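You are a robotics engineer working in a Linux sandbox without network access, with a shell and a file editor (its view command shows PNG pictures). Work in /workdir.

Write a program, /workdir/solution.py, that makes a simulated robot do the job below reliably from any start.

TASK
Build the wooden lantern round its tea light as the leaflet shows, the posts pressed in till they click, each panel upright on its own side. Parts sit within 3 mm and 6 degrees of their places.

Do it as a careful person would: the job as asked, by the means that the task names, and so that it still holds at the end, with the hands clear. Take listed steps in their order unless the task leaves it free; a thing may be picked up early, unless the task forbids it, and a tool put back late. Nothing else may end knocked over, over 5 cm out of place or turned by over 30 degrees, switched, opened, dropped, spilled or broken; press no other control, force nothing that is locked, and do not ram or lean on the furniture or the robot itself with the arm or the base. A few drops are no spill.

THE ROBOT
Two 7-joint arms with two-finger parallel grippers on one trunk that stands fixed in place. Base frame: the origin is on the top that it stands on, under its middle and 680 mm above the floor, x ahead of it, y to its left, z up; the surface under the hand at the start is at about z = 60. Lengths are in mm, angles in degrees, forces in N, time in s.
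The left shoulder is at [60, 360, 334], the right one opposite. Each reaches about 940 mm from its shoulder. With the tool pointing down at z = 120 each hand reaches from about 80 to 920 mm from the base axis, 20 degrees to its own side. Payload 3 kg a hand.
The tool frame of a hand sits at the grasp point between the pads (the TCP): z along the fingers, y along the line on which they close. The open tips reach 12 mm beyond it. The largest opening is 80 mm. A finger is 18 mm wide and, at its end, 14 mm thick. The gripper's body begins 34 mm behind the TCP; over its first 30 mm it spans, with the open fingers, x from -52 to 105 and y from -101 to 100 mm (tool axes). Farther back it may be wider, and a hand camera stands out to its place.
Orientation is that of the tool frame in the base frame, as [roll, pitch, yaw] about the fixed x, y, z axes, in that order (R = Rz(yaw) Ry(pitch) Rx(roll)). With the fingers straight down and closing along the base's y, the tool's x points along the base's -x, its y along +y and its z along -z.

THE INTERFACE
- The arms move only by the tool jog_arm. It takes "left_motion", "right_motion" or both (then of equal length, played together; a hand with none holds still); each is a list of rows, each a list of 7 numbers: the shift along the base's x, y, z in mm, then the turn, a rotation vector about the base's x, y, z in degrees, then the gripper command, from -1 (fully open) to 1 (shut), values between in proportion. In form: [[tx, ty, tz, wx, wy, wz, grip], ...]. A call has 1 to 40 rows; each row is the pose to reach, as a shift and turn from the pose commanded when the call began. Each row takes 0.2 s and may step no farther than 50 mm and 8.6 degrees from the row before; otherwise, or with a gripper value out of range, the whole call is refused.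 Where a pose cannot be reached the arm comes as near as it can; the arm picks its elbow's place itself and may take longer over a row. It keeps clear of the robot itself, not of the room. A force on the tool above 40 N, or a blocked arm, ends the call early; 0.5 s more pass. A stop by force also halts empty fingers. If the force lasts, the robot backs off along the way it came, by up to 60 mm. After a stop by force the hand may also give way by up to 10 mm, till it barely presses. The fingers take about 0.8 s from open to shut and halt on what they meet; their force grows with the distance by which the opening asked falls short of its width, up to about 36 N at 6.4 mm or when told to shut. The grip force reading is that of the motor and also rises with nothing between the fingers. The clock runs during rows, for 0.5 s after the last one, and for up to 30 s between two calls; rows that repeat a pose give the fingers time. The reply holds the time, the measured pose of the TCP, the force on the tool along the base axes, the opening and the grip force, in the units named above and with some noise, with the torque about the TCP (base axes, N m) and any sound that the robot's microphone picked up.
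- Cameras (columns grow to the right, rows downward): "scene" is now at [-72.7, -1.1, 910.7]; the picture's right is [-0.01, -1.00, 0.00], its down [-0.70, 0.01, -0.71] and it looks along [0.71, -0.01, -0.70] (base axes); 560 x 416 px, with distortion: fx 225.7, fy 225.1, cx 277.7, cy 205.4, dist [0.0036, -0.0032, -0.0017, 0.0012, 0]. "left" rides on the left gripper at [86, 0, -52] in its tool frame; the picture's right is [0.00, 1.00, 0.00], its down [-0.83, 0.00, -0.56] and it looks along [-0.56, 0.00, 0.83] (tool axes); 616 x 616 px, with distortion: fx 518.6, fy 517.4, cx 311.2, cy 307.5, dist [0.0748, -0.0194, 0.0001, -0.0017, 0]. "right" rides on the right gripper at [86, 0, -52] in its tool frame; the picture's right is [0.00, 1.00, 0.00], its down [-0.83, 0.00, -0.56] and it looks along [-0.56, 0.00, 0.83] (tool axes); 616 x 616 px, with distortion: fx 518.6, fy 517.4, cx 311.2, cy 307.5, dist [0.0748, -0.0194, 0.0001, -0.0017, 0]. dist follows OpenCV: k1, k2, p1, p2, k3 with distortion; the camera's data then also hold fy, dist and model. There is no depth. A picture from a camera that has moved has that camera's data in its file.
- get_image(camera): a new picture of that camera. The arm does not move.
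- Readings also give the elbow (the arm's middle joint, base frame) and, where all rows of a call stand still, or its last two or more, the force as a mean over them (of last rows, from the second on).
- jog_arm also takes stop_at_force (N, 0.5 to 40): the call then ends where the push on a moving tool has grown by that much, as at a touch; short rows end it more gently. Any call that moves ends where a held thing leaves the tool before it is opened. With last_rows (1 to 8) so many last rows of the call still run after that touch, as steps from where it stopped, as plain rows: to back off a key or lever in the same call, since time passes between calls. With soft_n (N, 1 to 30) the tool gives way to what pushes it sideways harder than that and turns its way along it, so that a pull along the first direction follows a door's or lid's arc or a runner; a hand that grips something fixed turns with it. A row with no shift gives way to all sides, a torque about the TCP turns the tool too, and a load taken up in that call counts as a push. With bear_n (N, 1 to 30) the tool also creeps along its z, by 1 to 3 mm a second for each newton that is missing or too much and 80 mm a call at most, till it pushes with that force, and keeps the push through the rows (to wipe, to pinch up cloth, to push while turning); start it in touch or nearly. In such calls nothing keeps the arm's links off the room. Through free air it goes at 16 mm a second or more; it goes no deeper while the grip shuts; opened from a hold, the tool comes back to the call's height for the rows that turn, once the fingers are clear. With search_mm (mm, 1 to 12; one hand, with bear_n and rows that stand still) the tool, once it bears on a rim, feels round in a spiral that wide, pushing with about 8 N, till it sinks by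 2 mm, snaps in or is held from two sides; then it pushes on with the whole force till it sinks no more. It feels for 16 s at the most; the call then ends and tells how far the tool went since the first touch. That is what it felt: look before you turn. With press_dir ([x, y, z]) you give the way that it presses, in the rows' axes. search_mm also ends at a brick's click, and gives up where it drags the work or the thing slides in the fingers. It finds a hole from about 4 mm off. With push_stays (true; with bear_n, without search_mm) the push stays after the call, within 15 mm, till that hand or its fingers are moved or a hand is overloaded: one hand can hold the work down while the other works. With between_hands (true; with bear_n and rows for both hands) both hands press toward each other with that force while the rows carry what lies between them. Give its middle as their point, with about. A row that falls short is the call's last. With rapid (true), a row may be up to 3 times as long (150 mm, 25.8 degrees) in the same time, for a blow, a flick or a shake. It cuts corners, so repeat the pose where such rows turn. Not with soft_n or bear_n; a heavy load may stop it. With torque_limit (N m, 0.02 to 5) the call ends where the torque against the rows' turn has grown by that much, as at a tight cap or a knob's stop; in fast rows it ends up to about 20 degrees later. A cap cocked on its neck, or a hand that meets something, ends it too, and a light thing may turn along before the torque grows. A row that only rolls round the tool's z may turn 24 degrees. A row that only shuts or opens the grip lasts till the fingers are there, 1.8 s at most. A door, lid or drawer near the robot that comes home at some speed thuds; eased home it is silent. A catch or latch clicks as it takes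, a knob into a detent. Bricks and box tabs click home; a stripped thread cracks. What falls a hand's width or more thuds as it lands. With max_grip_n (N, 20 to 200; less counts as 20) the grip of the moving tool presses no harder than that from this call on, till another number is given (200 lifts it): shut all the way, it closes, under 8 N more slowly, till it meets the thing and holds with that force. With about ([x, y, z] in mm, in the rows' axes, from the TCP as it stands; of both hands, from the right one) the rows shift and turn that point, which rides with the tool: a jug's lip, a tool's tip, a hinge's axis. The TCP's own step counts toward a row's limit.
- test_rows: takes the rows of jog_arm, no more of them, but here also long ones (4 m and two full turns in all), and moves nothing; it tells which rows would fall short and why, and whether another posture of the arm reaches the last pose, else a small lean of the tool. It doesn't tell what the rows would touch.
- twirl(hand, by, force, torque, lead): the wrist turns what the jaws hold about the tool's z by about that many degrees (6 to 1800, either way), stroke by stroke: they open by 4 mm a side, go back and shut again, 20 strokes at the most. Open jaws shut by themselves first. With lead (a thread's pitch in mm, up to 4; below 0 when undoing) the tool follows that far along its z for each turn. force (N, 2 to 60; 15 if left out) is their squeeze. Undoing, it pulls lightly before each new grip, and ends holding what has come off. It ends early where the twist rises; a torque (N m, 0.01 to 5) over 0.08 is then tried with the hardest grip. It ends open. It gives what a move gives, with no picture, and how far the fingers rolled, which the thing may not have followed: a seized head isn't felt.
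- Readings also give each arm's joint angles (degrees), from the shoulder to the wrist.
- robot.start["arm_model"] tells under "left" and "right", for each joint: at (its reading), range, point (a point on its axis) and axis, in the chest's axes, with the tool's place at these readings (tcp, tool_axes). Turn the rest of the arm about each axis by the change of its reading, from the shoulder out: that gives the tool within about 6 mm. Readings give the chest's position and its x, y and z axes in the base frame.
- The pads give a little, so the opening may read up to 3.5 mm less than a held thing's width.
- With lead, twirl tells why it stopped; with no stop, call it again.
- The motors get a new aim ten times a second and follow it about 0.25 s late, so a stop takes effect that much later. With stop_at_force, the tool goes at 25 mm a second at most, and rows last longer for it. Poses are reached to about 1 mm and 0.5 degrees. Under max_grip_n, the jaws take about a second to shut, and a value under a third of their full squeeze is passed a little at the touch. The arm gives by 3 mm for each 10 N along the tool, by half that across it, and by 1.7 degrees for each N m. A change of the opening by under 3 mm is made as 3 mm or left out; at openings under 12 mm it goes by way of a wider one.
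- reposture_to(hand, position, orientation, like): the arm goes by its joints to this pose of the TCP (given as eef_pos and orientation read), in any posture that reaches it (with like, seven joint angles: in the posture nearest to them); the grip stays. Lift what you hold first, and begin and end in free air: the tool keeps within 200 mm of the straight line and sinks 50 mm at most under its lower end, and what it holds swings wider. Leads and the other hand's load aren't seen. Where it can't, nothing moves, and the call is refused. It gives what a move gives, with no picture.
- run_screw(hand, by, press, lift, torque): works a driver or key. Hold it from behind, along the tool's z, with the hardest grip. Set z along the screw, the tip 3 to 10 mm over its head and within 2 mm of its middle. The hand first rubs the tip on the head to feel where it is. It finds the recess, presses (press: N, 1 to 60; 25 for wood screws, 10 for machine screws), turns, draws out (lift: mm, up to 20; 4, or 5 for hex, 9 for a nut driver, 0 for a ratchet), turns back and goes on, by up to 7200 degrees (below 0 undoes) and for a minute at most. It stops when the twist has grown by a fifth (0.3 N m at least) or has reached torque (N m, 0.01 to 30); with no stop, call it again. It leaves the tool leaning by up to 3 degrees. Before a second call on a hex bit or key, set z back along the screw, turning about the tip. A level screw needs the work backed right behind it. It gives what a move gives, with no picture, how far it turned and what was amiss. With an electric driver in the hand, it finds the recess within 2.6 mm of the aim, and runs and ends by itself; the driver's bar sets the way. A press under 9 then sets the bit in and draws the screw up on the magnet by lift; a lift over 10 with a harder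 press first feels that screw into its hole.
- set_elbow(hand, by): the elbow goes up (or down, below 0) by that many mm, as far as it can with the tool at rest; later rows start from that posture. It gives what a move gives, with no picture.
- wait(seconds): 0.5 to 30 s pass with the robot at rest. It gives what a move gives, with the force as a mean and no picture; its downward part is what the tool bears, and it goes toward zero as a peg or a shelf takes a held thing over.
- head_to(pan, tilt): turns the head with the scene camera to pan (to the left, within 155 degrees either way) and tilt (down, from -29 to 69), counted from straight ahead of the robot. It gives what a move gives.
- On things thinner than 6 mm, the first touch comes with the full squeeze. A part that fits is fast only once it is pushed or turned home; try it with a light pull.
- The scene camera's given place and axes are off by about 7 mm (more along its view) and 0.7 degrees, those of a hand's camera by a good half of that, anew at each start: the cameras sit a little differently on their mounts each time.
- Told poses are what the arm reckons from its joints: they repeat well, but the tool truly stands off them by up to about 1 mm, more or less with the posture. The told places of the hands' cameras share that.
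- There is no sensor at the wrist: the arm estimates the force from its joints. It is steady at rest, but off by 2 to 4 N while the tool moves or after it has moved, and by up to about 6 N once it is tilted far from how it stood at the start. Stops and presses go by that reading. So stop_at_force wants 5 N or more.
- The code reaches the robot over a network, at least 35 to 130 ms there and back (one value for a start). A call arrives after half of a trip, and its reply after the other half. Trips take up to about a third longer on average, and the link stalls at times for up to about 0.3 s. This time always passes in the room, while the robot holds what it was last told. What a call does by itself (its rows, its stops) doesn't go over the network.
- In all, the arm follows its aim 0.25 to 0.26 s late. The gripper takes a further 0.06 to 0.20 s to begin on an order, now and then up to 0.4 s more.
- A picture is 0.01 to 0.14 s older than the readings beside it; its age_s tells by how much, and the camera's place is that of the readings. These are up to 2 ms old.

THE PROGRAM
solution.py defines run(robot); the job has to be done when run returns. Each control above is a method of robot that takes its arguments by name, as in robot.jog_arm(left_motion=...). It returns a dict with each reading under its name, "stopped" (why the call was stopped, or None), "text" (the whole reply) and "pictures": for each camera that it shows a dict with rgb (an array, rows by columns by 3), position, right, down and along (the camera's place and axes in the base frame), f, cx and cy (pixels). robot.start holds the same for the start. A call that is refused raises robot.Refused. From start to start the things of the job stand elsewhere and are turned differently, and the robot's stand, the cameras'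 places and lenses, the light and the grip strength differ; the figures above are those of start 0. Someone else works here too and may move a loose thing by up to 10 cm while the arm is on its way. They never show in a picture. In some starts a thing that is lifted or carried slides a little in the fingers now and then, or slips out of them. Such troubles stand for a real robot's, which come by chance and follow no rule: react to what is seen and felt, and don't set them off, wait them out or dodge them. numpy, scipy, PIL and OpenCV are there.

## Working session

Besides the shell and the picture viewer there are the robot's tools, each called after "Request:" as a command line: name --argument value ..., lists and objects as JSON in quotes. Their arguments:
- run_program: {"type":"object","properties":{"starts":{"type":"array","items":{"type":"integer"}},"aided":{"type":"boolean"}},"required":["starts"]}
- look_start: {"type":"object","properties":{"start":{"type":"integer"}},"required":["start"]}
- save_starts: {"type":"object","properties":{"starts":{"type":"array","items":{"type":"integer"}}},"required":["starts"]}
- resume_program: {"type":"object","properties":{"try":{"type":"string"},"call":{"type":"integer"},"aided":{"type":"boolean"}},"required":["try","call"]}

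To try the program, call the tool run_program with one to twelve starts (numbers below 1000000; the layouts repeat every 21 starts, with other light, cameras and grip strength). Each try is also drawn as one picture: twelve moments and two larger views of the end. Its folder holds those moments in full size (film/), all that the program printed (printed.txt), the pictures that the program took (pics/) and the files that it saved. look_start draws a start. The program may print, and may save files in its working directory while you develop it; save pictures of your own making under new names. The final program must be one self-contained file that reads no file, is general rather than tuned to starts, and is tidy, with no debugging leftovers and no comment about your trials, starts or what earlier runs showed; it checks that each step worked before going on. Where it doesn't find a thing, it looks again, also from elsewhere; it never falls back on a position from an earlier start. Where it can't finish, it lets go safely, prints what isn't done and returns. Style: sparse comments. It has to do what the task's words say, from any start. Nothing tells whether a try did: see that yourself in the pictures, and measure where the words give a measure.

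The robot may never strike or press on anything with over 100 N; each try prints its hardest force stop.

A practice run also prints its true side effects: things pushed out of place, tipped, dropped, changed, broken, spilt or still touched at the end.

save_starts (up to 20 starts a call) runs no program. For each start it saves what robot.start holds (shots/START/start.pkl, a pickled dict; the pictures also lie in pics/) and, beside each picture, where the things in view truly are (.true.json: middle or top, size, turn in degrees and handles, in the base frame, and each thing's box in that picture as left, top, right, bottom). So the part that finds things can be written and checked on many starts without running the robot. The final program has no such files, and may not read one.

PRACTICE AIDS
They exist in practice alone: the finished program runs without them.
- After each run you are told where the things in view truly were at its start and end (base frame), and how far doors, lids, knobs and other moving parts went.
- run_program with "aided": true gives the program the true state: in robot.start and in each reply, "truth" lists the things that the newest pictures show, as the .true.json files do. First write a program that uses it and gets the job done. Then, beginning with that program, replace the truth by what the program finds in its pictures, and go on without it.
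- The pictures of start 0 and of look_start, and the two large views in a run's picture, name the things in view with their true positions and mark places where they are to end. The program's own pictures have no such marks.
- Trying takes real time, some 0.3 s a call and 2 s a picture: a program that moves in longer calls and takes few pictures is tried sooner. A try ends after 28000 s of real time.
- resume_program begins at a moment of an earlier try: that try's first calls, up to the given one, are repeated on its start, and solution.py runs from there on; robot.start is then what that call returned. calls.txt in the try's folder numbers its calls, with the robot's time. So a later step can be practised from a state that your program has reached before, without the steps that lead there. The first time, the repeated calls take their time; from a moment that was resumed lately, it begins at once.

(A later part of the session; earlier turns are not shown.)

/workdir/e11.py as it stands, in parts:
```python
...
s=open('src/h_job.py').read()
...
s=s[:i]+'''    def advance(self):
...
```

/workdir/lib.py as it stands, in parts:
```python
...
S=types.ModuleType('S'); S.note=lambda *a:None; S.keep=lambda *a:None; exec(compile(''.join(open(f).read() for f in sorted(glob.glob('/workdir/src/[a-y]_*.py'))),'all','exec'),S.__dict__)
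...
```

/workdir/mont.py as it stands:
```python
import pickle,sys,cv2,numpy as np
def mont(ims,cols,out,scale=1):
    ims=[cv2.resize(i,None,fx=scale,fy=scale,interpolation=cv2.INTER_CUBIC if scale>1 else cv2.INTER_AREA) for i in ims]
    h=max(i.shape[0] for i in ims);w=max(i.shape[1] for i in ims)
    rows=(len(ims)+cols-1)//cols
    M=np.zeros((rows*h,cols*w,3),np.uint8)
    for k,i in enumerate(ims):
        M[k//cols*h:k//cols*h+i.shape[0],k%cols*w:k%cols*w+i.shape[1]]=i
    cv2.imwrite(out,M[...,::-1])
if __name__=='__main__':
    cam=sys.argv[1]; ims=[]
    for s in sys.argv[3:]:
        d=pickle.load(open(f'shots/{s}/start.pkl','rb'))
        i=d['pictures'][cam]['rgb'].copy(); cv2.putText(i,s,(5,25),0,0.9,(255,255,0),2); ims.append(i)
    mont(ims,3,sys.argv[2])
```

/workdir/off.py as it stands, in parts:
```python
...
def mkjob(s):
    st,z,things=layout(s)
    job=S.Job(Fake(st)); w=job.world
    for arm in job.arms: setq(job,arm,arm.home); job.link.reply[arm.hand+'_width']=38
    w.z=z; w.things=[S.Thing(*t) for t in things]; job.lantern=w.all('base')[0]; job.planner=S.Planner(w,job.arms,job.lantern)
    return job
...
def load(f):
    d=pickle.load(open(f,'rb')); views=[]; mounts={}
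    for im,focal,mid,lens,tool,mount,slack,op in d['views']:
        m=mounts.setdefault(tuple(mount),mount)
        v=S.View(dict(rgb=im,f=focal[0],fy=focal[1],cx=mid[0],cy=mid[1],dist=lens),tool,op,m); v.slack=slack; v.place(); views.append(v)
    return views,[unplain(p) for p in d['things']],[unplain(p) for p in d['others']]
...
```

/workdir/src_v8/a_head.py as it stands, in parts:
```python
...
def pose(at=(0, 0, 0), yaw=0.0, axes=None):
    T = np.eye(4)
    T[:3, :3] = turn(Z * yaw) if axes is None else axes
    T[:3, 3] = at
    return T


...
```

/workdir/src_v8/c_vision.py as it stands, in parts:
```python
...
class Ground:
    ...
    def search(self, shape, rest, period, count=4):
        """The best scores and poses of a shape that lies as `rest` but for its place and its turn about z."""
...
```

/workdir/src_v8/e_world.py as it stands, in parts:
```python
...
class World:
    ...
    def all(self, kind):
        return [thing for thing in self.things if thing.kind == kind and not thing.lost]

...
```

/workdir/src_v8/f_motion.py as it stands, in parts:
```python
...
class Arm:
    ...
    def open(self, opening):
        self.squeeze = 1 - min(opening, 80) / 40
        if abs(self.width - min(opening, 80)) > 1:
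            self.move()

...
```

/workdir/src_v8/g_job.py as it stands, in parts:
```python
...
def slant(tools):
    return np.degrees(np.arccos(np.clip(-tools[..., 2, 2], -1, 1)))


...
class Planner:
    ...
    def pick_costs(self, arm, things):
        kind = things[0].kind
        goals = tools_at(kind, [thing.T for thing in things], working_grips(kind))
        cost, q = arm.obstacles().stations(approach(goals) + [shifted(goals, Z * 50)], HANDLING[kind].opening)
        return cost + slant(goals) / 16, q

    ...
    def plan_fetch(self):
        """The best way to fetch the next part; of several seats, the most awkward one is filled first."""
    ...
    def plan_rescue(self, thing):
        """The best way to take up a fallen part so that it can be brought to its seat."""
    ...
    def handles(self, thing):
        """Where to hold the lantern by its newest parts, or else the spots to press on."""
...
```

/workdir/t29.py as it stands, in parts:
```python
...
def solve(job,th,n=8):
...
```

View /workdir/runs/033_start248/film.png

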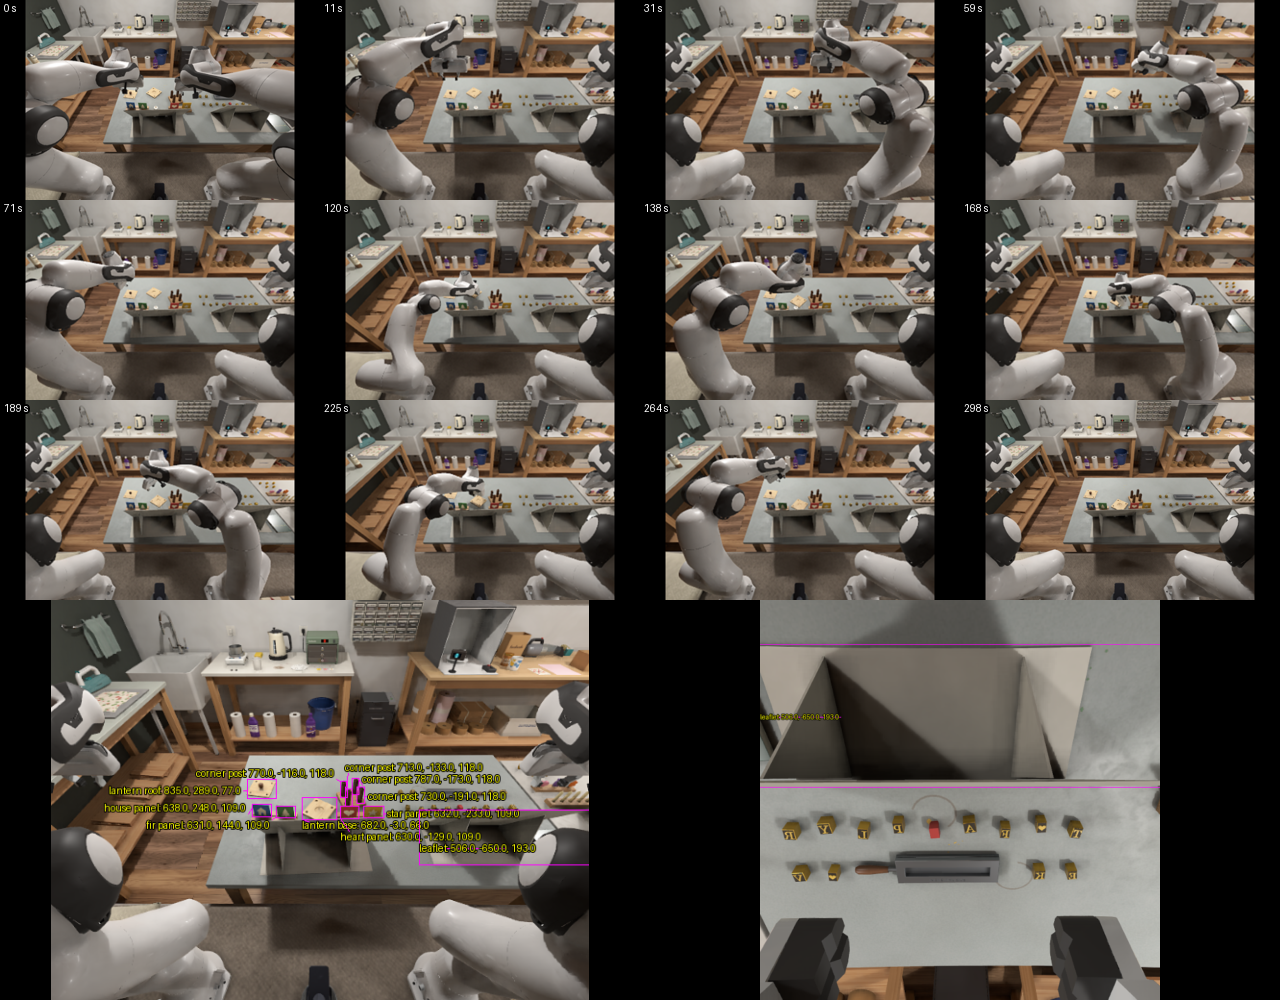

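View /workdir/runs/033_start252/film.png

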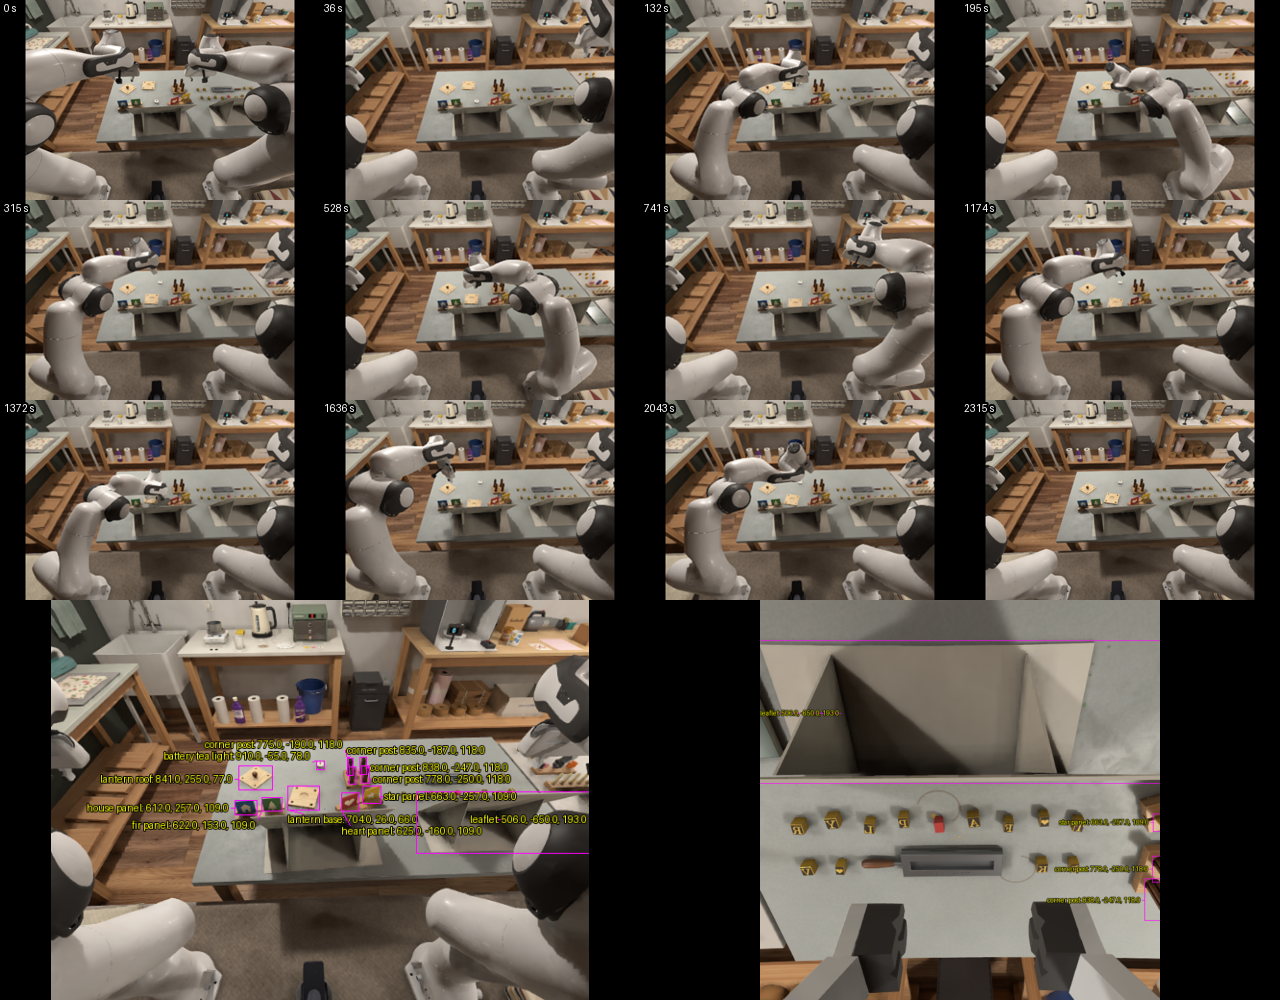

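```bash
cd /workdir && ls runs/033_start252 && cat runs/033_start252/printed.txt && head -c 1500 runs/033_start252/calls.txt && cat off.py && cat t30.py
```

```text
calls.txt
film
film.png
pics
printed.txt
solution.py
Setback: the tea light slipped out of the fingers.
Not done: tea light, post, post, post, post, fir, house, star, heart, roof.
1 2.6 s jog_arm
2 5.3 s reposture_to
3 6.8 s reposture_to
4 7.9 s wait
5 8.0 s get_image
6 10.1 s reposture_to
7 11.2 s wait
8 11.3 s get_image
9 12.7 s reposture_to
10 13.8 s wait
11 13.9 s get_image
12 16.6 s reposture_to
13 17.7 s wait
14 17.8 s get_image
15 21.5 s reposture_to
16 24.9 s reposture_to
17 26.0 s wait
18 26.1 s get_image
19 28.2 s reposture_to
20 29.4 s wait
21 29.5 s get_image
22 30.9 s reposture_to
23 32.0 s wait
24 32.1 s get_image
25 34.9 s reposture_to
26 36.0 s wait
27 36.1 s get_image
28 58.1 s reposture_to
29 59.3 s wait
30 59.4 s get_image
31 61.6 s reposture_to
32 62.8 s wait
33 62.9 s get_image
34 65.3 s reposture_to
35 68.4 s reposture_to
36 72.0 s reposture_to
37 73.1 s wait
38 73.2 s get_image
39 75.5 s reposture_to
40 76.6 s wait
41 76.7 s get_image
42 103.3 s jog_arm
43 106.8 s reposture_to
44 110.4 s reposture_to
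45 111.5 s wait
46 111.6 s get_image
47 114.5 s jog_arm
48 115.6 s wait
49 115.7 s get_image
50 118.0 s jog_arm
51 119.2 s wait
52 119.3 s get_image
53 121.1 s jog_arm
54 122.3 s jog_arm
55 124.3 s jog_arm
56 126.0 s jog_arm
57 129.1 s jog_arm
58 131.6 s reposture_to
59 132.8 s jog_arm
60 135.1 s reposture_to
61 137.7 s reposture_to
62 139.7 s reposture_to
63 141.5 s reposture_to
64 142.6 s wait
65 142.7 s get_image
66 145.4 s reposture_to
67 146.6 s wait
68 146.7 s get_image
69 150.1 s reposture_to
70 151.2 s wait
71 151.3 s get_image
72 154.9 s reposture_to
73 158.3 s reposture_to
74 159.4 s wait
75 159.6 s get_image
76 168.0 s repfrom lib import *
class Fake:
    Refused=RuntimeError
    def __init__(s,st): s.start=dict(st)
def setq(job,arm,q):
    T=arm.chain.forward(np.array(q)[None])[0]; r=job.link.reply
    r[arm.hand+'_joint angles']=list(q); r[arm.hand+'_eef_pos']=list(T[:3,3]); r[arm.hand+'_orientation']=list(S.Rotation.from_matrix(T[:3,:3]).as_euler('xyz',degrees=True))
def unplain(p):
    sh=S.Shape(0); sh.__dict__.update(p[2]); return S.Thing(p[0],p[1],sh)
def layout(s):
    f=f'/workdir/v/layout{s}.pkl'
    ks=[k for k in sorted(glob.glob('/workdir/runs/*/k001_survey.pkl')) if int(k.split('start')[1].split('/')[0])%21==s and int(k.split('/')[3][:3])>=13]
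    if not os.path.exists(f) and ks:
        _,things,_=load(ks[-1]); st=pickle.load(open(f'/workdir/shots/{s}/start.pkl','rb'))
        pickle.dump(({k:v for k,v in st.items() if k!='pictures'},[t for t in things if t.kind=='base'][0].at[2],[(t.kind,t.T) for t in things]),open(f,'wb'))
    if not os.path.exists(f):
        views,M,things,st=survey(s); w=S.World(); w.z=[t for t in things if t.kind=='base'][0].at[2]
        if not any(t.kind=='leaflet' for t in things):
            for h in S.HANDS: S.align_on_fingers([v for v in views if v.mount is M[h]])
            for k in ('leaflet','post holder','panel holder','panel holder'):
                t=S.Thing(k,S.pose()); t.lost=True; w.things.append(t); w.find(views,t)
        pickle.dump(({k:v for k,v in st.items() if k!='pictures'},w.z,[(t.kind,t.T) for t in w.things+things]),open(f,'wb'))
    return pickle.load(open(f,'rb'))
def mkjob(s):
    st,z,things=layout(s)
    job=S.Job(Fake(st)); w=job.world
    for arm in job.arms: setq(job,arm,arm.home); job.link.reply[arm.hand+'_width']=38
    w.z=z; w.things=[S.Thing(*t) for t in things]; job.lantern=w.all('base')[0]; job.planner=S.Planner(w,job.arms,job.lantern)
    return job
def advance(job,out,route=True):
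    P=job.planner; L=job.lantern; kind=P.todo[0]; plan=P.plan_fetch()
    if not plan or plan.cost>8 or len(P.fitted) in (1,5) and job.awkward():
        sl=P.plan_slide()
        if sl: L.T=sl.seat; out.append(f'SLIDE{sl.arm.hand[0]}{sl.cost:.0f}({L.at[0]:.0f},{L.at[1]:.0f})'); plan=P.plan_fetch()
        else: out.append('noslide')
    out.append(f'{kind[:2]}:{plan.arm.hand[0]}{plan.cost:.1f}/{S.slant(plan.grip.pose):.0f}')
    return plan
def commit(job,plan):
    P=job.planner; L=job.lantern; kind=P.todo[0]
    job.world.things.remove(plan.thing); L.shape=L.shape.joined(plan.thing.shape,S.SEATS[kind][plan.seat],kind!="tea light"); P.fitted.append((kind,plan.seat))
def dry(s):
    job=mkjob(s); P=job.planner; out=[f'{s}:']; t0=time.time()
    while P.todo:
        plan=advance(job,out)
        if not plan: break
        arm=plan.arm; setq(job,arm.other,arm.other.home)
        try:
            r=arm.surroundings().route(arm.q,plan.q,arm.boxes()); out[-1]+=f'r{len(r)}'
            setq(job,arm,arm.chain.solve(S.shifted(plan.thing.T@plan.grip.pose,S.Z*135)[None],plan.q[None])[0][0])
            arm.load,arm.grip,arm.hold=plan.thing,S.inv(plan.grip.pose),plan.grip.width; job.seat=plan.seat
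            seat,q=job.choose_seat(arm); r=arm.surroundings().route(arm.q,q,arm.boxes()); out[-1]+=f'{len(r)}'; setq(job,arm,q)
        except S.Trouble as e: out.append('['+str(e)+']')
        arm.load=None
        commit(job,plan)
    return ' '.join(out)+f' cpu {time.time()-t0:.0f}'
def load(f):
    d=pickle.load(open(f,'rb')); views=[]; mounts={}
    for im,focal,mid,lens,tool,mount,slack,op in d['views']:
        m=mounts.setdefault(tuple(mount),mount)
        v=S.View(dict(rgb=im,f=focal[0],fy=focal[1],cx=mid[0],cy=mid[1],dist=lens),tool,op,m); v.slack=slack; v.place(); views.append(v)
    return views,[unplain(p) for p in d['things']],[unplain(p) for p in d['others']]
if __name__=='__main__':
    from multiprocessing import Pool
    with Pool(2) as p:
        for r in p.imap(dry,map(int,sys.argv[1:])): print(r,flush=True)
from t29 import *
H=pickle.load(open(os.environ.get('H','v/hard.pkl'),'rb'))
def go(i):
    s,snap=H[i]; job,th=restore(s,snap); at=th.middle.round()[:2]; ok,txt=solve(job,th,int(os.environ.get('N',5)))
    return f'{i} L{s} {th.kind} {at} {txt}'
if __name__=='__main__':
    from multiprocessing import Pool
    with Pool(2) as p:
        for r in p.imap(go,[int(a) for a in sys.argv[1:]] or range(len(H))): print(r,flush=True)
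```

```bash
cd /workdir && sed -n 76,125p runs/033_start252/calls.txt | tr '\n' ';'; echo; ls runs/033_start252/pics | head -60 | tr '\n' ' '; echo; python - <<'E'
import json,glob
for f in sorted(glob.glob('/workdir/runs/033_start252/pics/*.json'))[18:42]:
    d=json.load(open(f)); print(f.split('/')[-1],[round(x) for x in d['position']],[round(x,2) for x in d['along']])
E
cat t29.py; cat lib.py | head -40; cat st.py
```

```text
76 168.0 s reposture_to;77 169.1 s wait;78 169.3 s get_image;79 173.2 s reposture_to;80 174.3 s wait;81 174.4 s get_image;82 177.7 s reposture_to;83 180.7 s reposture_to;84 181.8 s wait;85 181.9 s get_image;86 185.4 s reposture_to;87 186.5 s wait;88 186.6 s get_image;89 194.7 s reposture_to;90 195.8 s wait;91 195.9 s get_image;92 200.5 s reposture_to;93 201.7 s wait;94 201.8 s get_image;95 202.9 s reposture_to;96 206.7 s reposture_to;97 210.6 s reposture_to;98 211.7 s wait;99 211.8 s get_image;100 244.4 s reposture_to;101 246.8 s reposture_to;102 249.6 s jog_arm;103 252.8 s reposture_to;104 255.3 s reposture_to;105 256.5 s wait;106 256.6 s get_image;107 260.1 s jog_arm;108 261.2 s wait;109 261.3 s get_image;110 263.4 s jog_arm;111 264.5 s wait;112 264.6 s get_image;113 266.4 s jog_arm;114 267.6 s jog_arm;115 268.4 s jog_arm;116 269.2 s jog_arm;117 270.4 s jog_arm;118 271.8 s jog_arm;119 279.9 s jog_arm;120 280.7 s jog_arm;121 283.5 s jog_arm;122 284.7 s jog_arm;123 287.5 s reposture_to;124 288.6 s wait;125 288.7 s get_image;
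000_left.json 000_left.png 000_right.json 000_right.png 000_scene.json 000_scene.png 006_left.json 006_left.png 010_left.json 010_left.png 013_left.json 013_left.png 017_left.json 017_left.png 022_right.json 022_right.png 025_right.json 025_right.png 029_right.json 029_right.png 033_right.json 033_right.png 037_right.json 037_right.png 040_right.json 040_right.png 047_left.json 047_left.png 050_left.json 050_left.png 057_left.json 057_left.png 060_left.json 060_left.png 064_left.json 064_left.png 080_right.json 080_right.png 083_right.json 083_right.png 087_right.json 087_right.png 092_right.json 092_right.png 096_right.json 096_right.png 099_right.json 099_right.png 1010_left.json 1010_left.png 1013_left.json 1013_left.png 1016_left.json 1016_left.png 1020_left.json 1020_left.png 1023_left.json 1023_left.png 1028_left.json 1028_left.png 
080_right.json [717, -12, 460] [-0.01, 0.0, -1.0]
083_right.json [588, -220, 370] [0.33, 0.55, -0.77]
087_right.json [554, 34, 421] [0.42, -0.12, -0.9]
092_right.json [841, -220, 371] [-0.33, 0.55, -0.77]
096_right.json [846, -10, 461] [-0.0, -0.01, -1.0]
099_right.json [720, -125, 371] [-0.01, 0.64, -0.77]
1010_left.json [645, -2, 460] [-0.0, -0.0, -1.0]
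1013_left.json [638, 241, 371] [0.01, -0.64, -0.77]
1016_left.json [458, -110, 394] [0.49, 0.28, -0.83]
1020_left.json [648, -248, 370] [-0.01, 0.64, -0.77]
1023_left.json [895, 62, 441] [-0.04, -0.31, -0.95]
1028_left.json [636, -59, 370] [0.64, 0.01, -0.76]
1031_left.json [763, 160, 370] [0.31, -0.57, -0.76]
1034_left.json [786, -126, 440] [0.25, 0.19, -0.95]
1037_left.json [889, 17, 296] [-0.04, -0.31, -0.95]
1040_left.json [822, -97, 297] [0.25, 0.18, -0.95]
1043_left.json [809, 75, 254] [0.31, -0.56, -0.77]
104_right.json [477, 174, 394] [0.28, -0.48, -0.83]
1050_right.json [710, 0, 251] [-0.49, -0.28, -0.83]
1053_right.json [710, 0, 201] [-0.49, -0.29, -0.83]
1056_right.json [710, 0, 169] [-0.49, -0.29, -0.83]
1067_right.json [706, 26, 460] [-0.0, -0.01, -1.0]
1070_right.json [587, -189, 371] [0.31, 0.56, -0.77]
1073_right.json [519, 132, 394] [0.49, -0.28, -0.82]
from off import *
from PIL import Image, ImageDraw
TOUCH=1
def lying(kind,rng):
    if kind=='post': R=S.turn(S.X*90)
    elif kind=='tea light': R=S.turn(S.X*rng.choice([0,90,134]))
    elif kind=='roof': R=np.eye(3)
    else: R=S.turn(S.X*90)
    return S.pose(yaw=rng.uniform(0,360))@S.pose(axes=R)
def snapshot(job,th):
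    return [(t.kind,t.T.copy(),t.shape.__dict__.copy()) for t in job.world.things],job.world.things.index(th),job.world.things.index(job.lantern),list(job.planner.fitted)
def restore(s,snap):
    job=mkjob(s); things,i,l,fitted=snap; job.world.things[:]=[unplain((k,T.copy(),d)) for k,T,d in things]
    job.lantern=job.planner.lantern=job.world.things[l]; job.planner.fitted=list(fitted); th=job.world.things[i]; th.fallen=True
    return job,th
def through(job,m,o):
    for f in np.linspace(0.1,1,10):
        t=S.Thing(m.kind,S.nudged(m.T,o*f),m.shape)
        if any((x.holds(t.cloud,[-5,-5,3]).sum()>x.holds(m.cloud,[-5,-5,3]).sum()) for x in job.world.but(m) if x.kind!='leaflet' and not x.fallen): return True
    return False
def solve(job,th,n=8):
    P=job.planner; txt=''; t0=time.time()
    for a in job.arms: setq(job,a,a.home)
    for k in range(n+1):
        P.setbacks=k+1; r=P.plan_rescue(th)
        if r or k==n: break
        d=P.plan_room(th)
        if not d: txt+='-,'; continue
        m,d=d; o=S.offset(m.T,d.seat); txt+='THROUGH'*through(job,m,o); txt+=f'{"D" if m is th else "L"}({o[0]:.0f} {o[1]:.0f} {o[5]:.0f}),'; job.world.put(m,d.seat)
    P.setbacks=0
    return bool(r),txt+(f'{r.cost:.0f}' if r else 'FAIL')+f' {time.time()-t0:.0f}s'
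def one(s):
    job=mkjob(s); P=job.planner; rng=np.random.default_rng(200+s); w=job.world; hard=[]; n=0; homes=[t.T for t in w.all('post')]
    while P.todo:
        plan=advance(job,[]); kind=P.todo[0]; th=plan.thing; T0=th.T
        tree=S.cKDTree(np.vstack(P.clutter(th))); seat=(job.lantern.T@S.SEATS[kind][plan.seat])[:2,3]
        for rep in range(1 if kind!='post' else 3*(P.todo[1]!='post')):
            src=homes[rep%4] if kind=='post' else T0
            while True:
                T=lying(kind,rng); f=rng.choice([0,1,rng.random()]); c=seat*f+src[:2,3]*(1-f)+rng.normal(size=2)*(35 if kind=='roof' else 65)
                pts=S.apply(T,th.shape.cloud); T=S.shifted(T,np.r_[c-S.apply(T,th.shape.middle)[:2],w.z-pts[:,2].min()+0.8*(kind in S.PANELS)])
                pts=S.apply(T,th.shape.cloud)
                gap=tree.query(pts)[0].min()
                if not any(o.holds(pts,0).any() for o in w.but(th)) and 100<c[0]<930 and all(S.norm(pts[:,:2]-a.chain.shoulder[:2],axis=1).min()>125 for a in job.arms) and (not TOUCH or gap<4.5): break
            th.T=T; th.fallen=True; n+=1
            if not P.plan_rescue(th): hard.append((s,snapshot(job,th)))
        th.T=T0; th.fallen=False; commit(job,plan)
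    return n,hard
if __name__=='__main__':
    from multiprocessing import Pool
    H=[]
    with Pool(2) as p:
        for s,(n,hard) in enumerate(p.imap(one,range(21))): H+=hard; print(s,n,len(hard),end=' | ',flush=True)
    pickle.dump(H,open('v/hard2.pkl','wb'))
import types,pickle,glob,time,sys,json,os,numpy as np,cv2
from mont import mont
np.set_printoptions(precision=2,suppress=True,linewidth=190)
S=types.ModuleType('S'); S.note=lambda *a:None; S.keep=lambda *a:None; exec(compile(''.join(open(f).read() for f in sorted(glob.glob('/workdir/src/[a-y]_*.py'))),'all','exec'),S.__dict__)
KIND={'lantern base':'base','battery tea light':'tea light','lantern roof':'roof','corner post':'post','panel holder':'panel holder','post holder':'post holder','leaflet':'leaflet',**{n+' panel':n for n in S.PANELS}}
def truth_things(tr):
    return [S.Thing(KIND[t['name']],S.pose([*t['centre'][:2],t['foot_top_z'][0]],t['yaw'])) for t in tr if t['name'] in KIND and abs(t['centre'][1])<560]
def survey(s):
    LOG,r,st=pickle.load(open(f'/workdir/runs/007_start{s}/survey.pkl','rb')); M={h:np.zeros(6) for h in S.HANDS}
    return [S.View(p,T,w,M[h]) for h,p,T,w,tr in LOG],M,truth_things(r['truth'] or LOG[0][4]),st
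def draw(view,things,others=None,sc=1.5):
    im=cv2.resize(view.image.astype(np.uint8),None,fx=sc,fy=sc,interpolation=cv2.INTER_CUBIC)
    for t in things:
        for v,e in S.sightings([view],t,others if others is not None else things):
            sn=S.Scan(v,t,e,3); m,w=sn.nearest(1.5)
            for p,k in zip(view.project(sn.points)[0],w):
                cv2.circle(im,(int(round(((p[0]+.5)*sc-.5)*16)),int(round(((p[1]+.5)*sc-.5)*16))),14,(0,255,0) if k>.5 else (255,0,255),-1,cv2.LINE_AA,4)
    return im[::-1,::-1].copy()
import sys,glob,re,os
for d in sorted(glob.glob(f'/workdir/runs/{sys.argv[1]}_start*'),key=lambda d:int(d.split('start')[-1])):
    if not os.path.exists(d+'/log.txt'): print(d,'no log'); continue
    L=open(d+'/log.txt').read().split('\n'); out=[]; call=0; z=''
    for l in L:
        m=re.match(r'  #(\d+)',l)
        if m:
            call=m.group(1); m=re.search(r' (jog|rep) . .*-> \[(.*?)\]',l)
            if m: z=m.group(1)[0]+'z'+m.group(2).split()[2].split('.')[0]
        if l.startswith('=== plan'): w=l[9:].replace('tea light','tea').split(); out.append(f'{w[0][:2]}{w[2][0].upper()}{float(w[1]):.0f}'+'r'*('RESCUE' in l))
        elif l.startswith('=== '): out.append(l.split()[1].upper())
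        elif l.startswith('searched'): out.append('s')
        elif l.startswith('INJ'): out.append('INJ')
        elif l.startswith('top press'): out.append('TOP')
        elif l.startswith('!!!'):
            t=l[12:].replace('the ','')
            t=f'SLIP {z}' if 'slipped' in t else t[:48]
            if not (out and out[-1].endswith(t+']')): out.append(f'[#{call} {t}]')
        elif 'REFUSED' in l: out.append(f'REF#{call}')
        elif 'Error' in l: out.append(l[:100])
        elif l.startswith('cpu'): out.append(l.split('.')[0])
    p=open(d+'/printed.txt').read().strip().split('\n')
    print(d.split('/')[-1][4:],' '.join(out),'|',p[-1][:28])
```

```bash
cd /workdir && sed -n 1705,1712p solution.py; grep -h "slipped" runs/*/printed.txt | sort | uniq -c; for f in $(grep -l "slipped" runs/*/log.txt); do if ! grep -q INJECTED $f; then echo "== $f"; grep -B3 "TROUBLE.*slipped" $f | grep '#' | tail -2 | cut -c1-170; fi; done 2>/dev/null | head -90
```

```text
            if plan := self.plan_moving(thing, self.handles(thing), useful):
                return thing, plan
        return None


# ---------------------------------------------------------------- the job

class Job:
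     18 Setback: the fir slipped out of the fingers.
     15 Setback: the heart slipped out of the fingers.
     20 Setback: the house slipped out of the fingers.
     35 Setback: the post slipped out of the fingers.
     10 Setback: the roof slipped out of the fingers.
     14 Setback: the star slipped out of the fingers.
     26 Setback: the tea light slipped out of the fingers.
      4 Trying again: the fir slipped out of the fingers.
      6 Trying again: the heart slipped out of the fingers.
      6 Trying again: the house slipped out of the fingers.
     17 Trying again: the post slipped out of the fingers.
      9 Trying again: the roof slipped out of the fingers.
      1 Trying again: the star slipped out of the fingers.
      8 Trying again: the tea light slipped out of the fingers.
== runs/013_start15/log.txt
== runs/014_start10/log.txt
== runs/014_start11/log.txt
== runs/014_start15/log.txt
  #468 t647.6 jog r [ 0.  0. 50.  0.  0.  0.  1.] -> [ 635.3 -109.6  195. ] F [ 1.2  0.8 -1.5] w 0.00 25.60  stopped in row 2 (right hand): the held thing left the tool; 
  #494 t681.0 jog r [ 0.  0. 50.  0.  0.  0.  1.] -> [ 637.6 -117.1  194.6] F [ 0.3 -0.6  1. ] w 0.00 25.70  stopped in row 2 (right hand): the held thing left the tool; 
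== runs/019_start107/log.txt
  #132 t235.3 jog r [  -0.45    0.86 -102.22    0.01   -0.16    0.23    1.  ] -> [657.4  79.3 229.5] F [ 0.6 -0.5  0.5] w 0.00 24.20  stopped in row 10 (right hand): the 
  #284 t436.7 jog r [   0.64   -0.46 -102.22    0.02   -0.37    0.32    1.  ] -> [611.7 -28.2 231.9] F [ 2.  -0.2  1.6] w 0.00 25.00  stopped in row 10 (right hand): the 
== runs/020_start113/log.txt
== runs/020_start116/log.txt
== runs/021_start120/log.txt
  #428 t577.4 jog r [ 0.  0. 50.  0.  0.  0.  1.] -> [ 641.5 -121.9  186.4] F [ 0.1  0.8 -0.4] w 0.00 22.10  stopped in row 5 (right hand): the held thing left the tool; 
== runs/027_start210/log.txt
  #520 t843.2 jog l [0. 0. 0. 0. 0. 0. 1.] -> [840.4 255.6  83.8] F [-1.3  0.7  0.5] w 24.00 34.70  
  #521 t844.8 jog l [ 0.  0. 50.  0.  0.  0.  1.] -> [840.4 255.1 125.6] F [-0.9 -0.1  0.4] w 0.00 27.10  stopped in row 5 (left hand): the held thing left the tool; the 
== runs/027_start212/log.txt
  #170 t324.1 jog l [ 0.  0. 50.  0.  0.  0.  1.] -> [ 730.2 -196.7  205.3] F [-3.2 -0.4 -0.9] w 6.60 24.80  
  #387 t641.7 jog l [ 0.  0. 50.  0.  0.  0.  1.] -> [623.3 174.4 183.9] F [-1.2 -1.1  0. ] w 0.00 19.30  stopped in row 4 (left hand): the held thing left the tool; the 
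== runs/027_start217/log.txt
  #221 t354.9 jog r [ 0.  0. 50.  0.  0.  0.  1.] -> [228.9 201.5 135.1] F [0.1 0.7 0.7] w 0.00 32.70  stopped in row 5 (right hand): the held thing left the tool; the co
== runs/027_start219/log.txt
  #356 t542.5 jog r [ 0.  0. 50.  0.  0.  0.  1.] -> [406.6 246.4 135.3] F [ 0.3 -2.7 -3.3] w 0.00 8.50  stopped in row 5 (right hand): the held thing left the tool; the 
== runs/028_start220/log.txt
== runs/028_start222/log.txt
  #56 t119.8 jog l [ 0.    0.   88.53  0.    0.    0.    1.  ] -> [435.5 -99.3 137.2] F [ 0.4  0.8 -1.6] w 25.80 0.00  stopped in row 7 (left hand): the held thing left t
  #348 t512.7 jog l [ 0.  0. 50.  0.  0.  0.  1.] -> [ 435.6 -294.8  133.9] F [ 0.4 -0.3 -1.2] w 0.00 21.10  stopped in row 5 (left hand): the held thing left the tool; t
```

```bash
cd /workdir && cat > t36.py <<'E'
import glob,re
for f in sorted(glob.glob('runs/*/log.txt')):
    L=open(f).read().split('\n')
    for i,l in enumerate(L):
        if l.startswith('!!!') and 'slipped' in l and not any('INJECTED' in x for x in L[max(0,i-4):i]):
            calls=[(j,L[j]) for j in range(max(0,i-60),i) if L[j].startswith('  #')]
            # last shut
            k=max([n for n,(j,c) in enumerate(calls) if '[0. 0. 0. 0. 0. 0. 1.]' in c] or [0])
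            seq=[]
            for j,c in calls[k:]:
                m=re.search(r't([\d.]+) (\w+) . .*-> \[(.*?)\]',c)
                if m: seq.append((float(m.group(1)),m.group(2),[round(float(x)) for x in m.group(3).split()]))
            row=re.search(r'row (\d+)',calls[-1][1])
            print(f.split('/')[1],l[16:26],' '.join(f'{s[1][0]}{s[0]-seq[0][0]:.1f}{s[2]}' for s in seq).replace(', ',','),row and row.group(0))
E
python t36.py | cut -c1-230
```

```text
013_start15 post slipp j0.0[845,-233,153] j1.3[844,-233,203] row 2
014_start10 post slipp j0.0[262,190,93] j1.2[262,190,144] r3.8[362,-142,218] j6.9[362,-142,159] row 3
014_start11 post slipp j0.0[301,167,94] j1.2[301,167,144] r2.6[300,166,219] r4.9[197,-40,219] j8.4[196,-40,124] row 5
014_start15 star slipp j0.0[668,-222,146] j1.4[668,-222,196] row 2
014_start15 heart slip j0.0[642,-121,145] j1.2[641,-121,195] row 2
014_start15 heart slip j0.0[636,-110,145] j1.2[635,-110,195] row 2
014_start15 heart slip j0.0[638,-117,144] j1.2[638,-117,195] row 2
014_start15 roof slipp j0.0[813,222,84] j1.2[813,222,134] row 2
016_start15 tea light  j0.0[725,-10,83] j1.5[724,-10,133] j3.9[724,-10,238] r7.8[770,-5,174] j9.4[780,-6,173] j10.4[788,-7,173] row 4
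016_start4 post slipp j0.0[278,132,94] j1.6[278,131,144] j3.8[278,132,230] r6.1[202,-70,218] j12.0[202,-70,120] row 21
016_start4 fir slippe j0.0[386,-196,85] j1.6[386,-196,134] j3.8[387,-196,221] r6.0[210,-30,219] j8.8[211,-29,199] j11.4[210,-29,186] j12.2[211,-29,185] j13.0[210,-30,186] j15.2[211,-29,186] j16.0[211,-29,186] j16.8[211,-29,185] j1
016_start7 post slipp r0.0[467,124,284] r2.7[393,266,262] r7.7[239,-118,262] r11.9[252,-136,262] r14.7[266,-155,262] r24.0[289,141,220] j25.7[290,141,204] j29.3[290,141,228] None
017_start2 roof slipp j0.0[832,257,84] j1.8[832,257,135] row 5
017_start5 heart slip j0.0[448,35,86] j1.6[448,36,136] j3.6[447,35,219] r4.6[449,36,260] r9.0[346,-42,235] None
018_start14 roof slipp j0.0[232,-269,24] j1.6[232,-269,74] j4.5[232,-268,197] r7.7[340,-61,208] r11.4[340,-61,180] None
018_start17 post slipp j0.0[730,-189,154] j1.6[729,-190,204] j3.7[729,-190,289] r5.3[716,20,278] None
018_start20 post slipp j0.0[728,-175,153] j1.6[727,-175,203] j3.8[727,-175,288] r9.3[715,-47,285] None
018_start20 roof slipp j0.0[831,254,84] j1.6[831,254,134] j3.8[831,254,223] r7.9[794,191,226] None
018_start9 roof slipp j0.0[196,-225,24] j1.6[196,-225,74] j4.4[196,-225,195] r9.1[224,-125,182] None
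019_start107 post slipp j0.0[731,-196,154] j1.6[731,-196,204] j3.7[731,-196,288] r5.9[658,79,278] j9.5[657,79,230] row 10
019_start107 post slipp j0.0[802,-241,154] j1.5[802,-241,204] j3.7[801,-241,289] r5.5[611,-28,280] j9.1[612,-28,232] row 10
020_start113 tea light  j0.0[250,-376,22] j1.7[250,-376,73] j4.4[250,-376,173] row 9
020_start116 roof slipp j0.0[276,-285,24] j1.5[276,-285,74] j3.8[277,-285,164] row 8
021_start120 heart slip j0.0[642,-122,145] j1.3[642,-122,186] row 5
022_start22 heart slip j0.0[408,79,86] j1.5[408,79,136] j3.7[408,79,220] r7.9[408,-7,222] None
022_start25 fir slippe j0.0[386,-197,85] j1.5[386,-197,135] j3.7[386,-197,221] r5.9[210,-26,219] j8.6[210,-26,200] j11.1[209,-26,186] j11.9[210,-26,187] j12.7[209,-26,186] j14.8[209,-25,187] j15.6[211,-25,187] j16.3[209,-26,186] j
022_start28 post slipp r0.0[412,-607,480] r2.6[298,170,472] r5.9[513,170,489] r8.6[636,170,464] r12.5[464,559,601] r16.6[412,607,480] r19.2[298,-170,472] r22.6[513,-170,489] r25.2[636,-170,464] r32.8[506,-521,583] None
022_start36 star slipp j0.0[669,-222,146] j1.6[668,-222,196] j3.8[669,-223,281] r7.9[717,-154,283] None
022_start41 post slipp j0.0[783,-239,155] j1.5[783,-239,205] j3.5[782,-239,288] r5.1[670,-34,280] j10.0[670,-34,201] row 17
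022_start41 post slipp j0.0[786,-179,154] j1.5[786,-179,204] None
022_start41 roof slipp j0.0[832,254,84] j1.6[832,254,133] j3.7[832,254,223] r5.8[635,44,229] j8.5[636,45,210] j13.2[636,44,208] None
023_start28 fir slippe j0.0[432,-228,86] j1.6[431,-228,135] j3.8[431,-228,221] r6.4[210,-27,219] j9.4[210,-27,200] j12.1[210,-27,186] j12.9[211,-28,186] j13.7[209,-28,186] j16.0[209,-28,186] j16.8[210,-28,185] j17.6[210,-28,186] j
023_start28 house slip j0.0[394,-324,85] j1.6[394,-324,135] j3.8[394,-325,220] r5.5[361,-256,262] r10.6[218,-103,224] None
023_start41 fir slippe j0.0[634,216,146] j1.6[635,216,196] j3.7[635,216,281] r5.8[695,60,279] j8.4[696,60,261] j10.8[695,61,247] j11.6[695,61,247] j12.4[695,60,247] j14.4[696,60,247] j15.1[695,60,246] j15.9[695,61,247] j16.7[695,6
023_start41 heart slip j0.0[658,-1,73] j1.5[656,0,121] j3.0[656,0,182] row 6
024_start24 roof slipp j0.0[220,-228,24] j1.6[219,-227,75] j4.1[219,-228,194] r5.8[219,-228,233] r9.4[194,-28,169] j12.0[195,-29,150] j16.8[196,-31,150] None
024_start26 tea light  j0.0[438,-86,18] j1.5[437,-85,68] j3.7[438,-85,156] r5.8[308,-85,146] j11.8[307,-84,47] j14.2[307,-84,33] j14.9[307,-84,34] j18.2[308,-84,34] j19.9[308,-84,58] j23.6[308,-84,157] r26.3[404,-89,146] None
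024_start26 post slipp j0.0[282,36,94] j1.5[282,36,143] row 5
024_start26 fir slippe j0.0[437,-238,86] j1.6[438,-237,135] j3.7[437,-237,220] r5.7[357,-90,220] j8.3[356,-89,200] j10.7[356,-90,186] j14.1[356,-90,187] None
024_start26 house slip j0.0[418,-324,86] j1.4[418,-324,136] row 5
024_start26 heart slip j0.0[449,35,86] j1.5[448,34,136] j3.7[448,35,219] r5.2[275,-82,218] j7.9[274,-82,200] j12.8[275,-82,187] None
024_start26 roof slipp j0.0[162,-208,24] j1.5[161,-208,73] j4.3[161,-207,194] r7.9[317,-86,209] r8.8[317,-86,169] j11.4[317,-86,149] j16.2[318,-87,150] None
024_start30 house slip j0.0[435,-317,86] j1.6[435,-317,135] j3.7[434,-317,221] r6.8[236,-79,219] j9.4[236,-79,199] j11.8[236,-79,186] j12.6[236,-79,186] j13.3[236,-79,186] j15.3[236,-79,186] j16.1[236,-79,186] j16.8[236,-79,187] j
024_start33 tea light  j0.0[437,-100,21] j1.6[437,-100,71] j3.9[436,-100,166] row 8
024_start42 fir slippe j0.0[622,152,146] j1.7[622,152,196] j3.9[622,152,282] r6.2[763,60,279] j9.1[764,60,260] j14.3[764,60,247] None
025_start47 house slip j0.0[415,-339,85] j1.4[416,-339,129] row 5
025_start47 roof slipp j0.0[161,-208,24] j1.6[162,-207,74] row 5
025_start59 fir slippe j0.0[632,143,146] j1.3[632,143,190] row 5
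026_start47 tea light  j0.0[437,-86,20] j1.6[437,-86,70] j3.7[437,-86,158] r5.7[307,-84,148] j6.4[307,-84,159] r9.2[432,-87,143] None
026_start51 house slip j0.0[435,-317,87] j1.4[435,-317,138] row 5
026_start51 house slip j0.0[427,-317,87] j1.6[426,-316,136] j3.7[427,-316,222] r6.6[237,-79,220] r8.3[284,-156,235] None
026_start59 post slipp j0.0[770,-116,154] j1.6[771,-116,204] j3.7[771,-116,288] r5.8[635,53,279] j9.9[634,53,218] row 13
027_start210 tea light  j0.0[664,-14,83] j1.8[664,-14,132] j3.5[664,-14,188] row 5
027_start210 roof slipp j0.0[840,256,84] j1.6[840,255,126] row 5
027_start212 post slipp j0.0[731,-197,153] j1.6[731,-196,203] row 5
027_start212 post slipp j0.0[731,-197,155] j1.7[730,-197,205] None
027_start212 fir slippe j0.0[623,174,147] j1.4[623,174,184] row 4
027_start217 post slipp j0.0[229,201,94] j1.5[229,202,135] row 5
027_start219 star slipp j0.0[407,246,84] j1.6[407,246,135] row 5
028_start220 tea light  j0.0[568,-329,22] j1.6[568,-329,72] j4.0[568,-329,171] r5.5[517,-332,271] r6.8[485,-267,250] None
028_start222 tea light  j0.0[435,-100,19] j1.6[435,-98,69] j3.2[436,-99,137] row 7
028_start222 house slip j0.0[436,-295,85] j1.4[436,-295,134] row 5
031_start21 fir slippe j0.0[623,154,146] j1.6[623,154,196] j3.8[623,154,282] r6.0[773,86,279] j8.7[773,87,261] j11.3[772,87,246] j12.0[773,87,248] j15.3[772,88,247] None
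031_start21 house slip j0.0[611,258,145] j1.6[611,257,196] j3.7[611,258,281] r6.5[733,131,279] j9.2[732,131,259] j11.7[732,131,246] j15.0[733,131,247] None
031_start34 fir slippe j0.0[440,-254,85] j1.6[440,-254,135] j3.8[441,-254,220] r6.4[288,-7,219] j11.3[287,-7,205] None
031_start57 post slipp j0.0[844,-174,154] j1.6[843,-174,203] j3.8[843,-174,293] r7.7[827,-81,285] None
031_start57 house slip j0.0[626,184,145] j1.6[626,184,195] j3.8[626,184,282] r7.5[659,171,287] None
031_start80 tea light  j0.0[596,-35,82] j1.7[595,-36,132] j4.0[596,-35,225] r6.2[640,-27,220] None
031_start80 post slipp j0.0[771,-116,156] j1.6[771,-116,204] j3.9[770,-116,293] r5.5[759,17,284] None
032_start37 fir slippe j0.0[444,-128,86] j1.7[444,-128,136] j3.9[444,-128,220] r5.7[280,-56,220] j8.5[281,-57,200] j11.2[281,-57,187] j12.0[281,-57,187] j12.8[282,-56,188] j17.8[281,-57,187] None
032_start63 fir slippe j0.0[620,149,147] j1.6[619,150,197] j3.8[619,149,282] r4.8[619,150,322] r8.7[678,77,311] r12.6[726,32,279] j15.3[727,32,259] j20.3[728,32,246] None
032_start63 house slip j0.0[612,256,146] j1.6[612,257,196] j3.8[612,256,282] r8.7[756,108,287] None
032_start65 post slipp j0.0[802,-241,154] j1.6[802,-241,203] j3.8[802,-241,288] r6.4[642,86,278] j13.4[643,88,176] None
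032_start65 post slipp j0.0[607,48,77] j1.7[606,48,128] j3.9[606,48,216] r8.4[645,70,264] None
032_start83 post slipp j0.0[722,-235,153] j3.5[722,-235,173] j6.1[721,-235,288] None
032_start83 star slipp j0.0[601,-190,145] j1.5[601,-190,196] j3.7[601,-190,281] r5.3[634,11,279] j7.9[634,9,260] j10.4[634,10,246] j11.2[634,10,247] j12.0[634,9,246] j14.0[633,10,246] j14.8[634,10,246] j15.6[633,10,247] j16.3[633,
```

```bash
cd /workdir && cat > t37.py <<'E'
from t29 import *
def case(s,base,light):
    job=mkjob(s); th=job.world.all('tea light')[0]; z=job.world.z
    if base: job.lantern.T=S.pose([*base[:2],z],base[2])
    th.T=S.pose([*light,z]); return job,th
if __name__=='__main__':
    job,th=case(17,(682,-3,148),(602,49)); P=job.planner
    print('248 fetch',P.plan_fetch(),'rescue',P.plan_rescue(th)); th.fallen=True; print(solve(job,th,5))
    for light in (910,-55),(895,-55),(880,-55),(865,-55),(900,-120),(880,0):
        job,th=case(0,(740,60,86),light); P=job.planner; th.fallen=True
        r=P.plan_rescue(th); hs=P.handles(th); c=[P.pick_costs(a,hs)[0].min() for a in job.arms]
        print(light,r and (r.cost,r.arm.hand,S.slant(th.T@r.grip.pose)),'spots',c,[h.at for h in hs])
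E
python t37.py; python off.py 0 2 15 17 20
```

```text
248 fetch None rescue None
(True, 'L(165 135 0),8 11s')
(910, -55) None spots [np.float64(inf), np.float64(inf)] [array([892.  , -55.  ,  75.53]), array([928.  , -55.  ,  75.53])]
(895, -55) None spots [np.float64(inf), np.float64(inf)] [array([877.  , -55.  ,  75.53]), array([913.  , -55.  ,  75.53])]
(880, -55) None spots [np.float64(inf), np.float64(inf)] [array([862.  , -55.  ,  75.53]), array([898.  , -55.  ,  75.53])]
(865, -55) None spots [np.float64(inf), np.float64(2.358885994410077)] [array([847.  , -55.  ,  75.53]), array([883.  , -55.  ,  75.53])]
(900, -120) None spots [np.float64(inf), np.float64(inf)] [array([ 882.  , -120.  ,   75.53]), array([ 918.  , -120.  ,   75.53])]
(880, 0) None spots [np.float64(5.127762897682525), np.float64(inf)] [array([862.  ,   0.  ,  75.53]), array([898.  ,   0.  ,  75.53])]
0: te:l6.0/28r11 SLIDEl5(727,74) po:r5.2/30r12 po:r2.8/10r11 po:r2.4/10r12 po:r1.8/10r11 fi:l1.4/0r11 ho:l0.2/0r11 st:r1.5/0r11 he:r1.1/0r11 ro:l1.8/12r12 cpu 13
2: te:l1.3/0r11 SLIDEl2(626,29) po:r0.5/0r11 po:r0.3/0r11 po:r0.7/0r11 po:r0.6/0r11 fi:l0.1/0r11 ho:l0.1/0r11 st:r0.1/0r11 he:r0.2/0r11 ro:l1.6/0r11 cpu 15
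15: te:r6.9/28r11 SLIDEr12(739,-31) po:r3.2/20r11 po:r1.4/0r11 po:r1.8/10r12 po:r2.0/10r11 fi:r2.7/9r12 ho:l1.5/0r11 st:r0.3/0r11 he:r0.3/0r11 ro:l1.9/12r12 cpu 13
17: SLIDEl2(736,10) te:l1.5/0r11 po:l3.3/20r11 po:r2.1/10r11 po:r1.1/0r12 po:r0.6/0r12 fi:l1.4/0r11 ho:l0.3/0r11 st:r2.2/9r11 he:r0.3/0r11 ro:l1.7/12r12 cpu 18
20: SLIDEr10(657,36) te:l1.8/10r11 po:r1.2/0r11 po:r0.6/0r11 po:r0.3/0r11 po:r0.5/0r11 fi:l0.2/0r11 ho:l0.1/0r11 st:r0.8/0r11 he:r0.2/0r11 ro:l1.7/0r11 cpu 17
```

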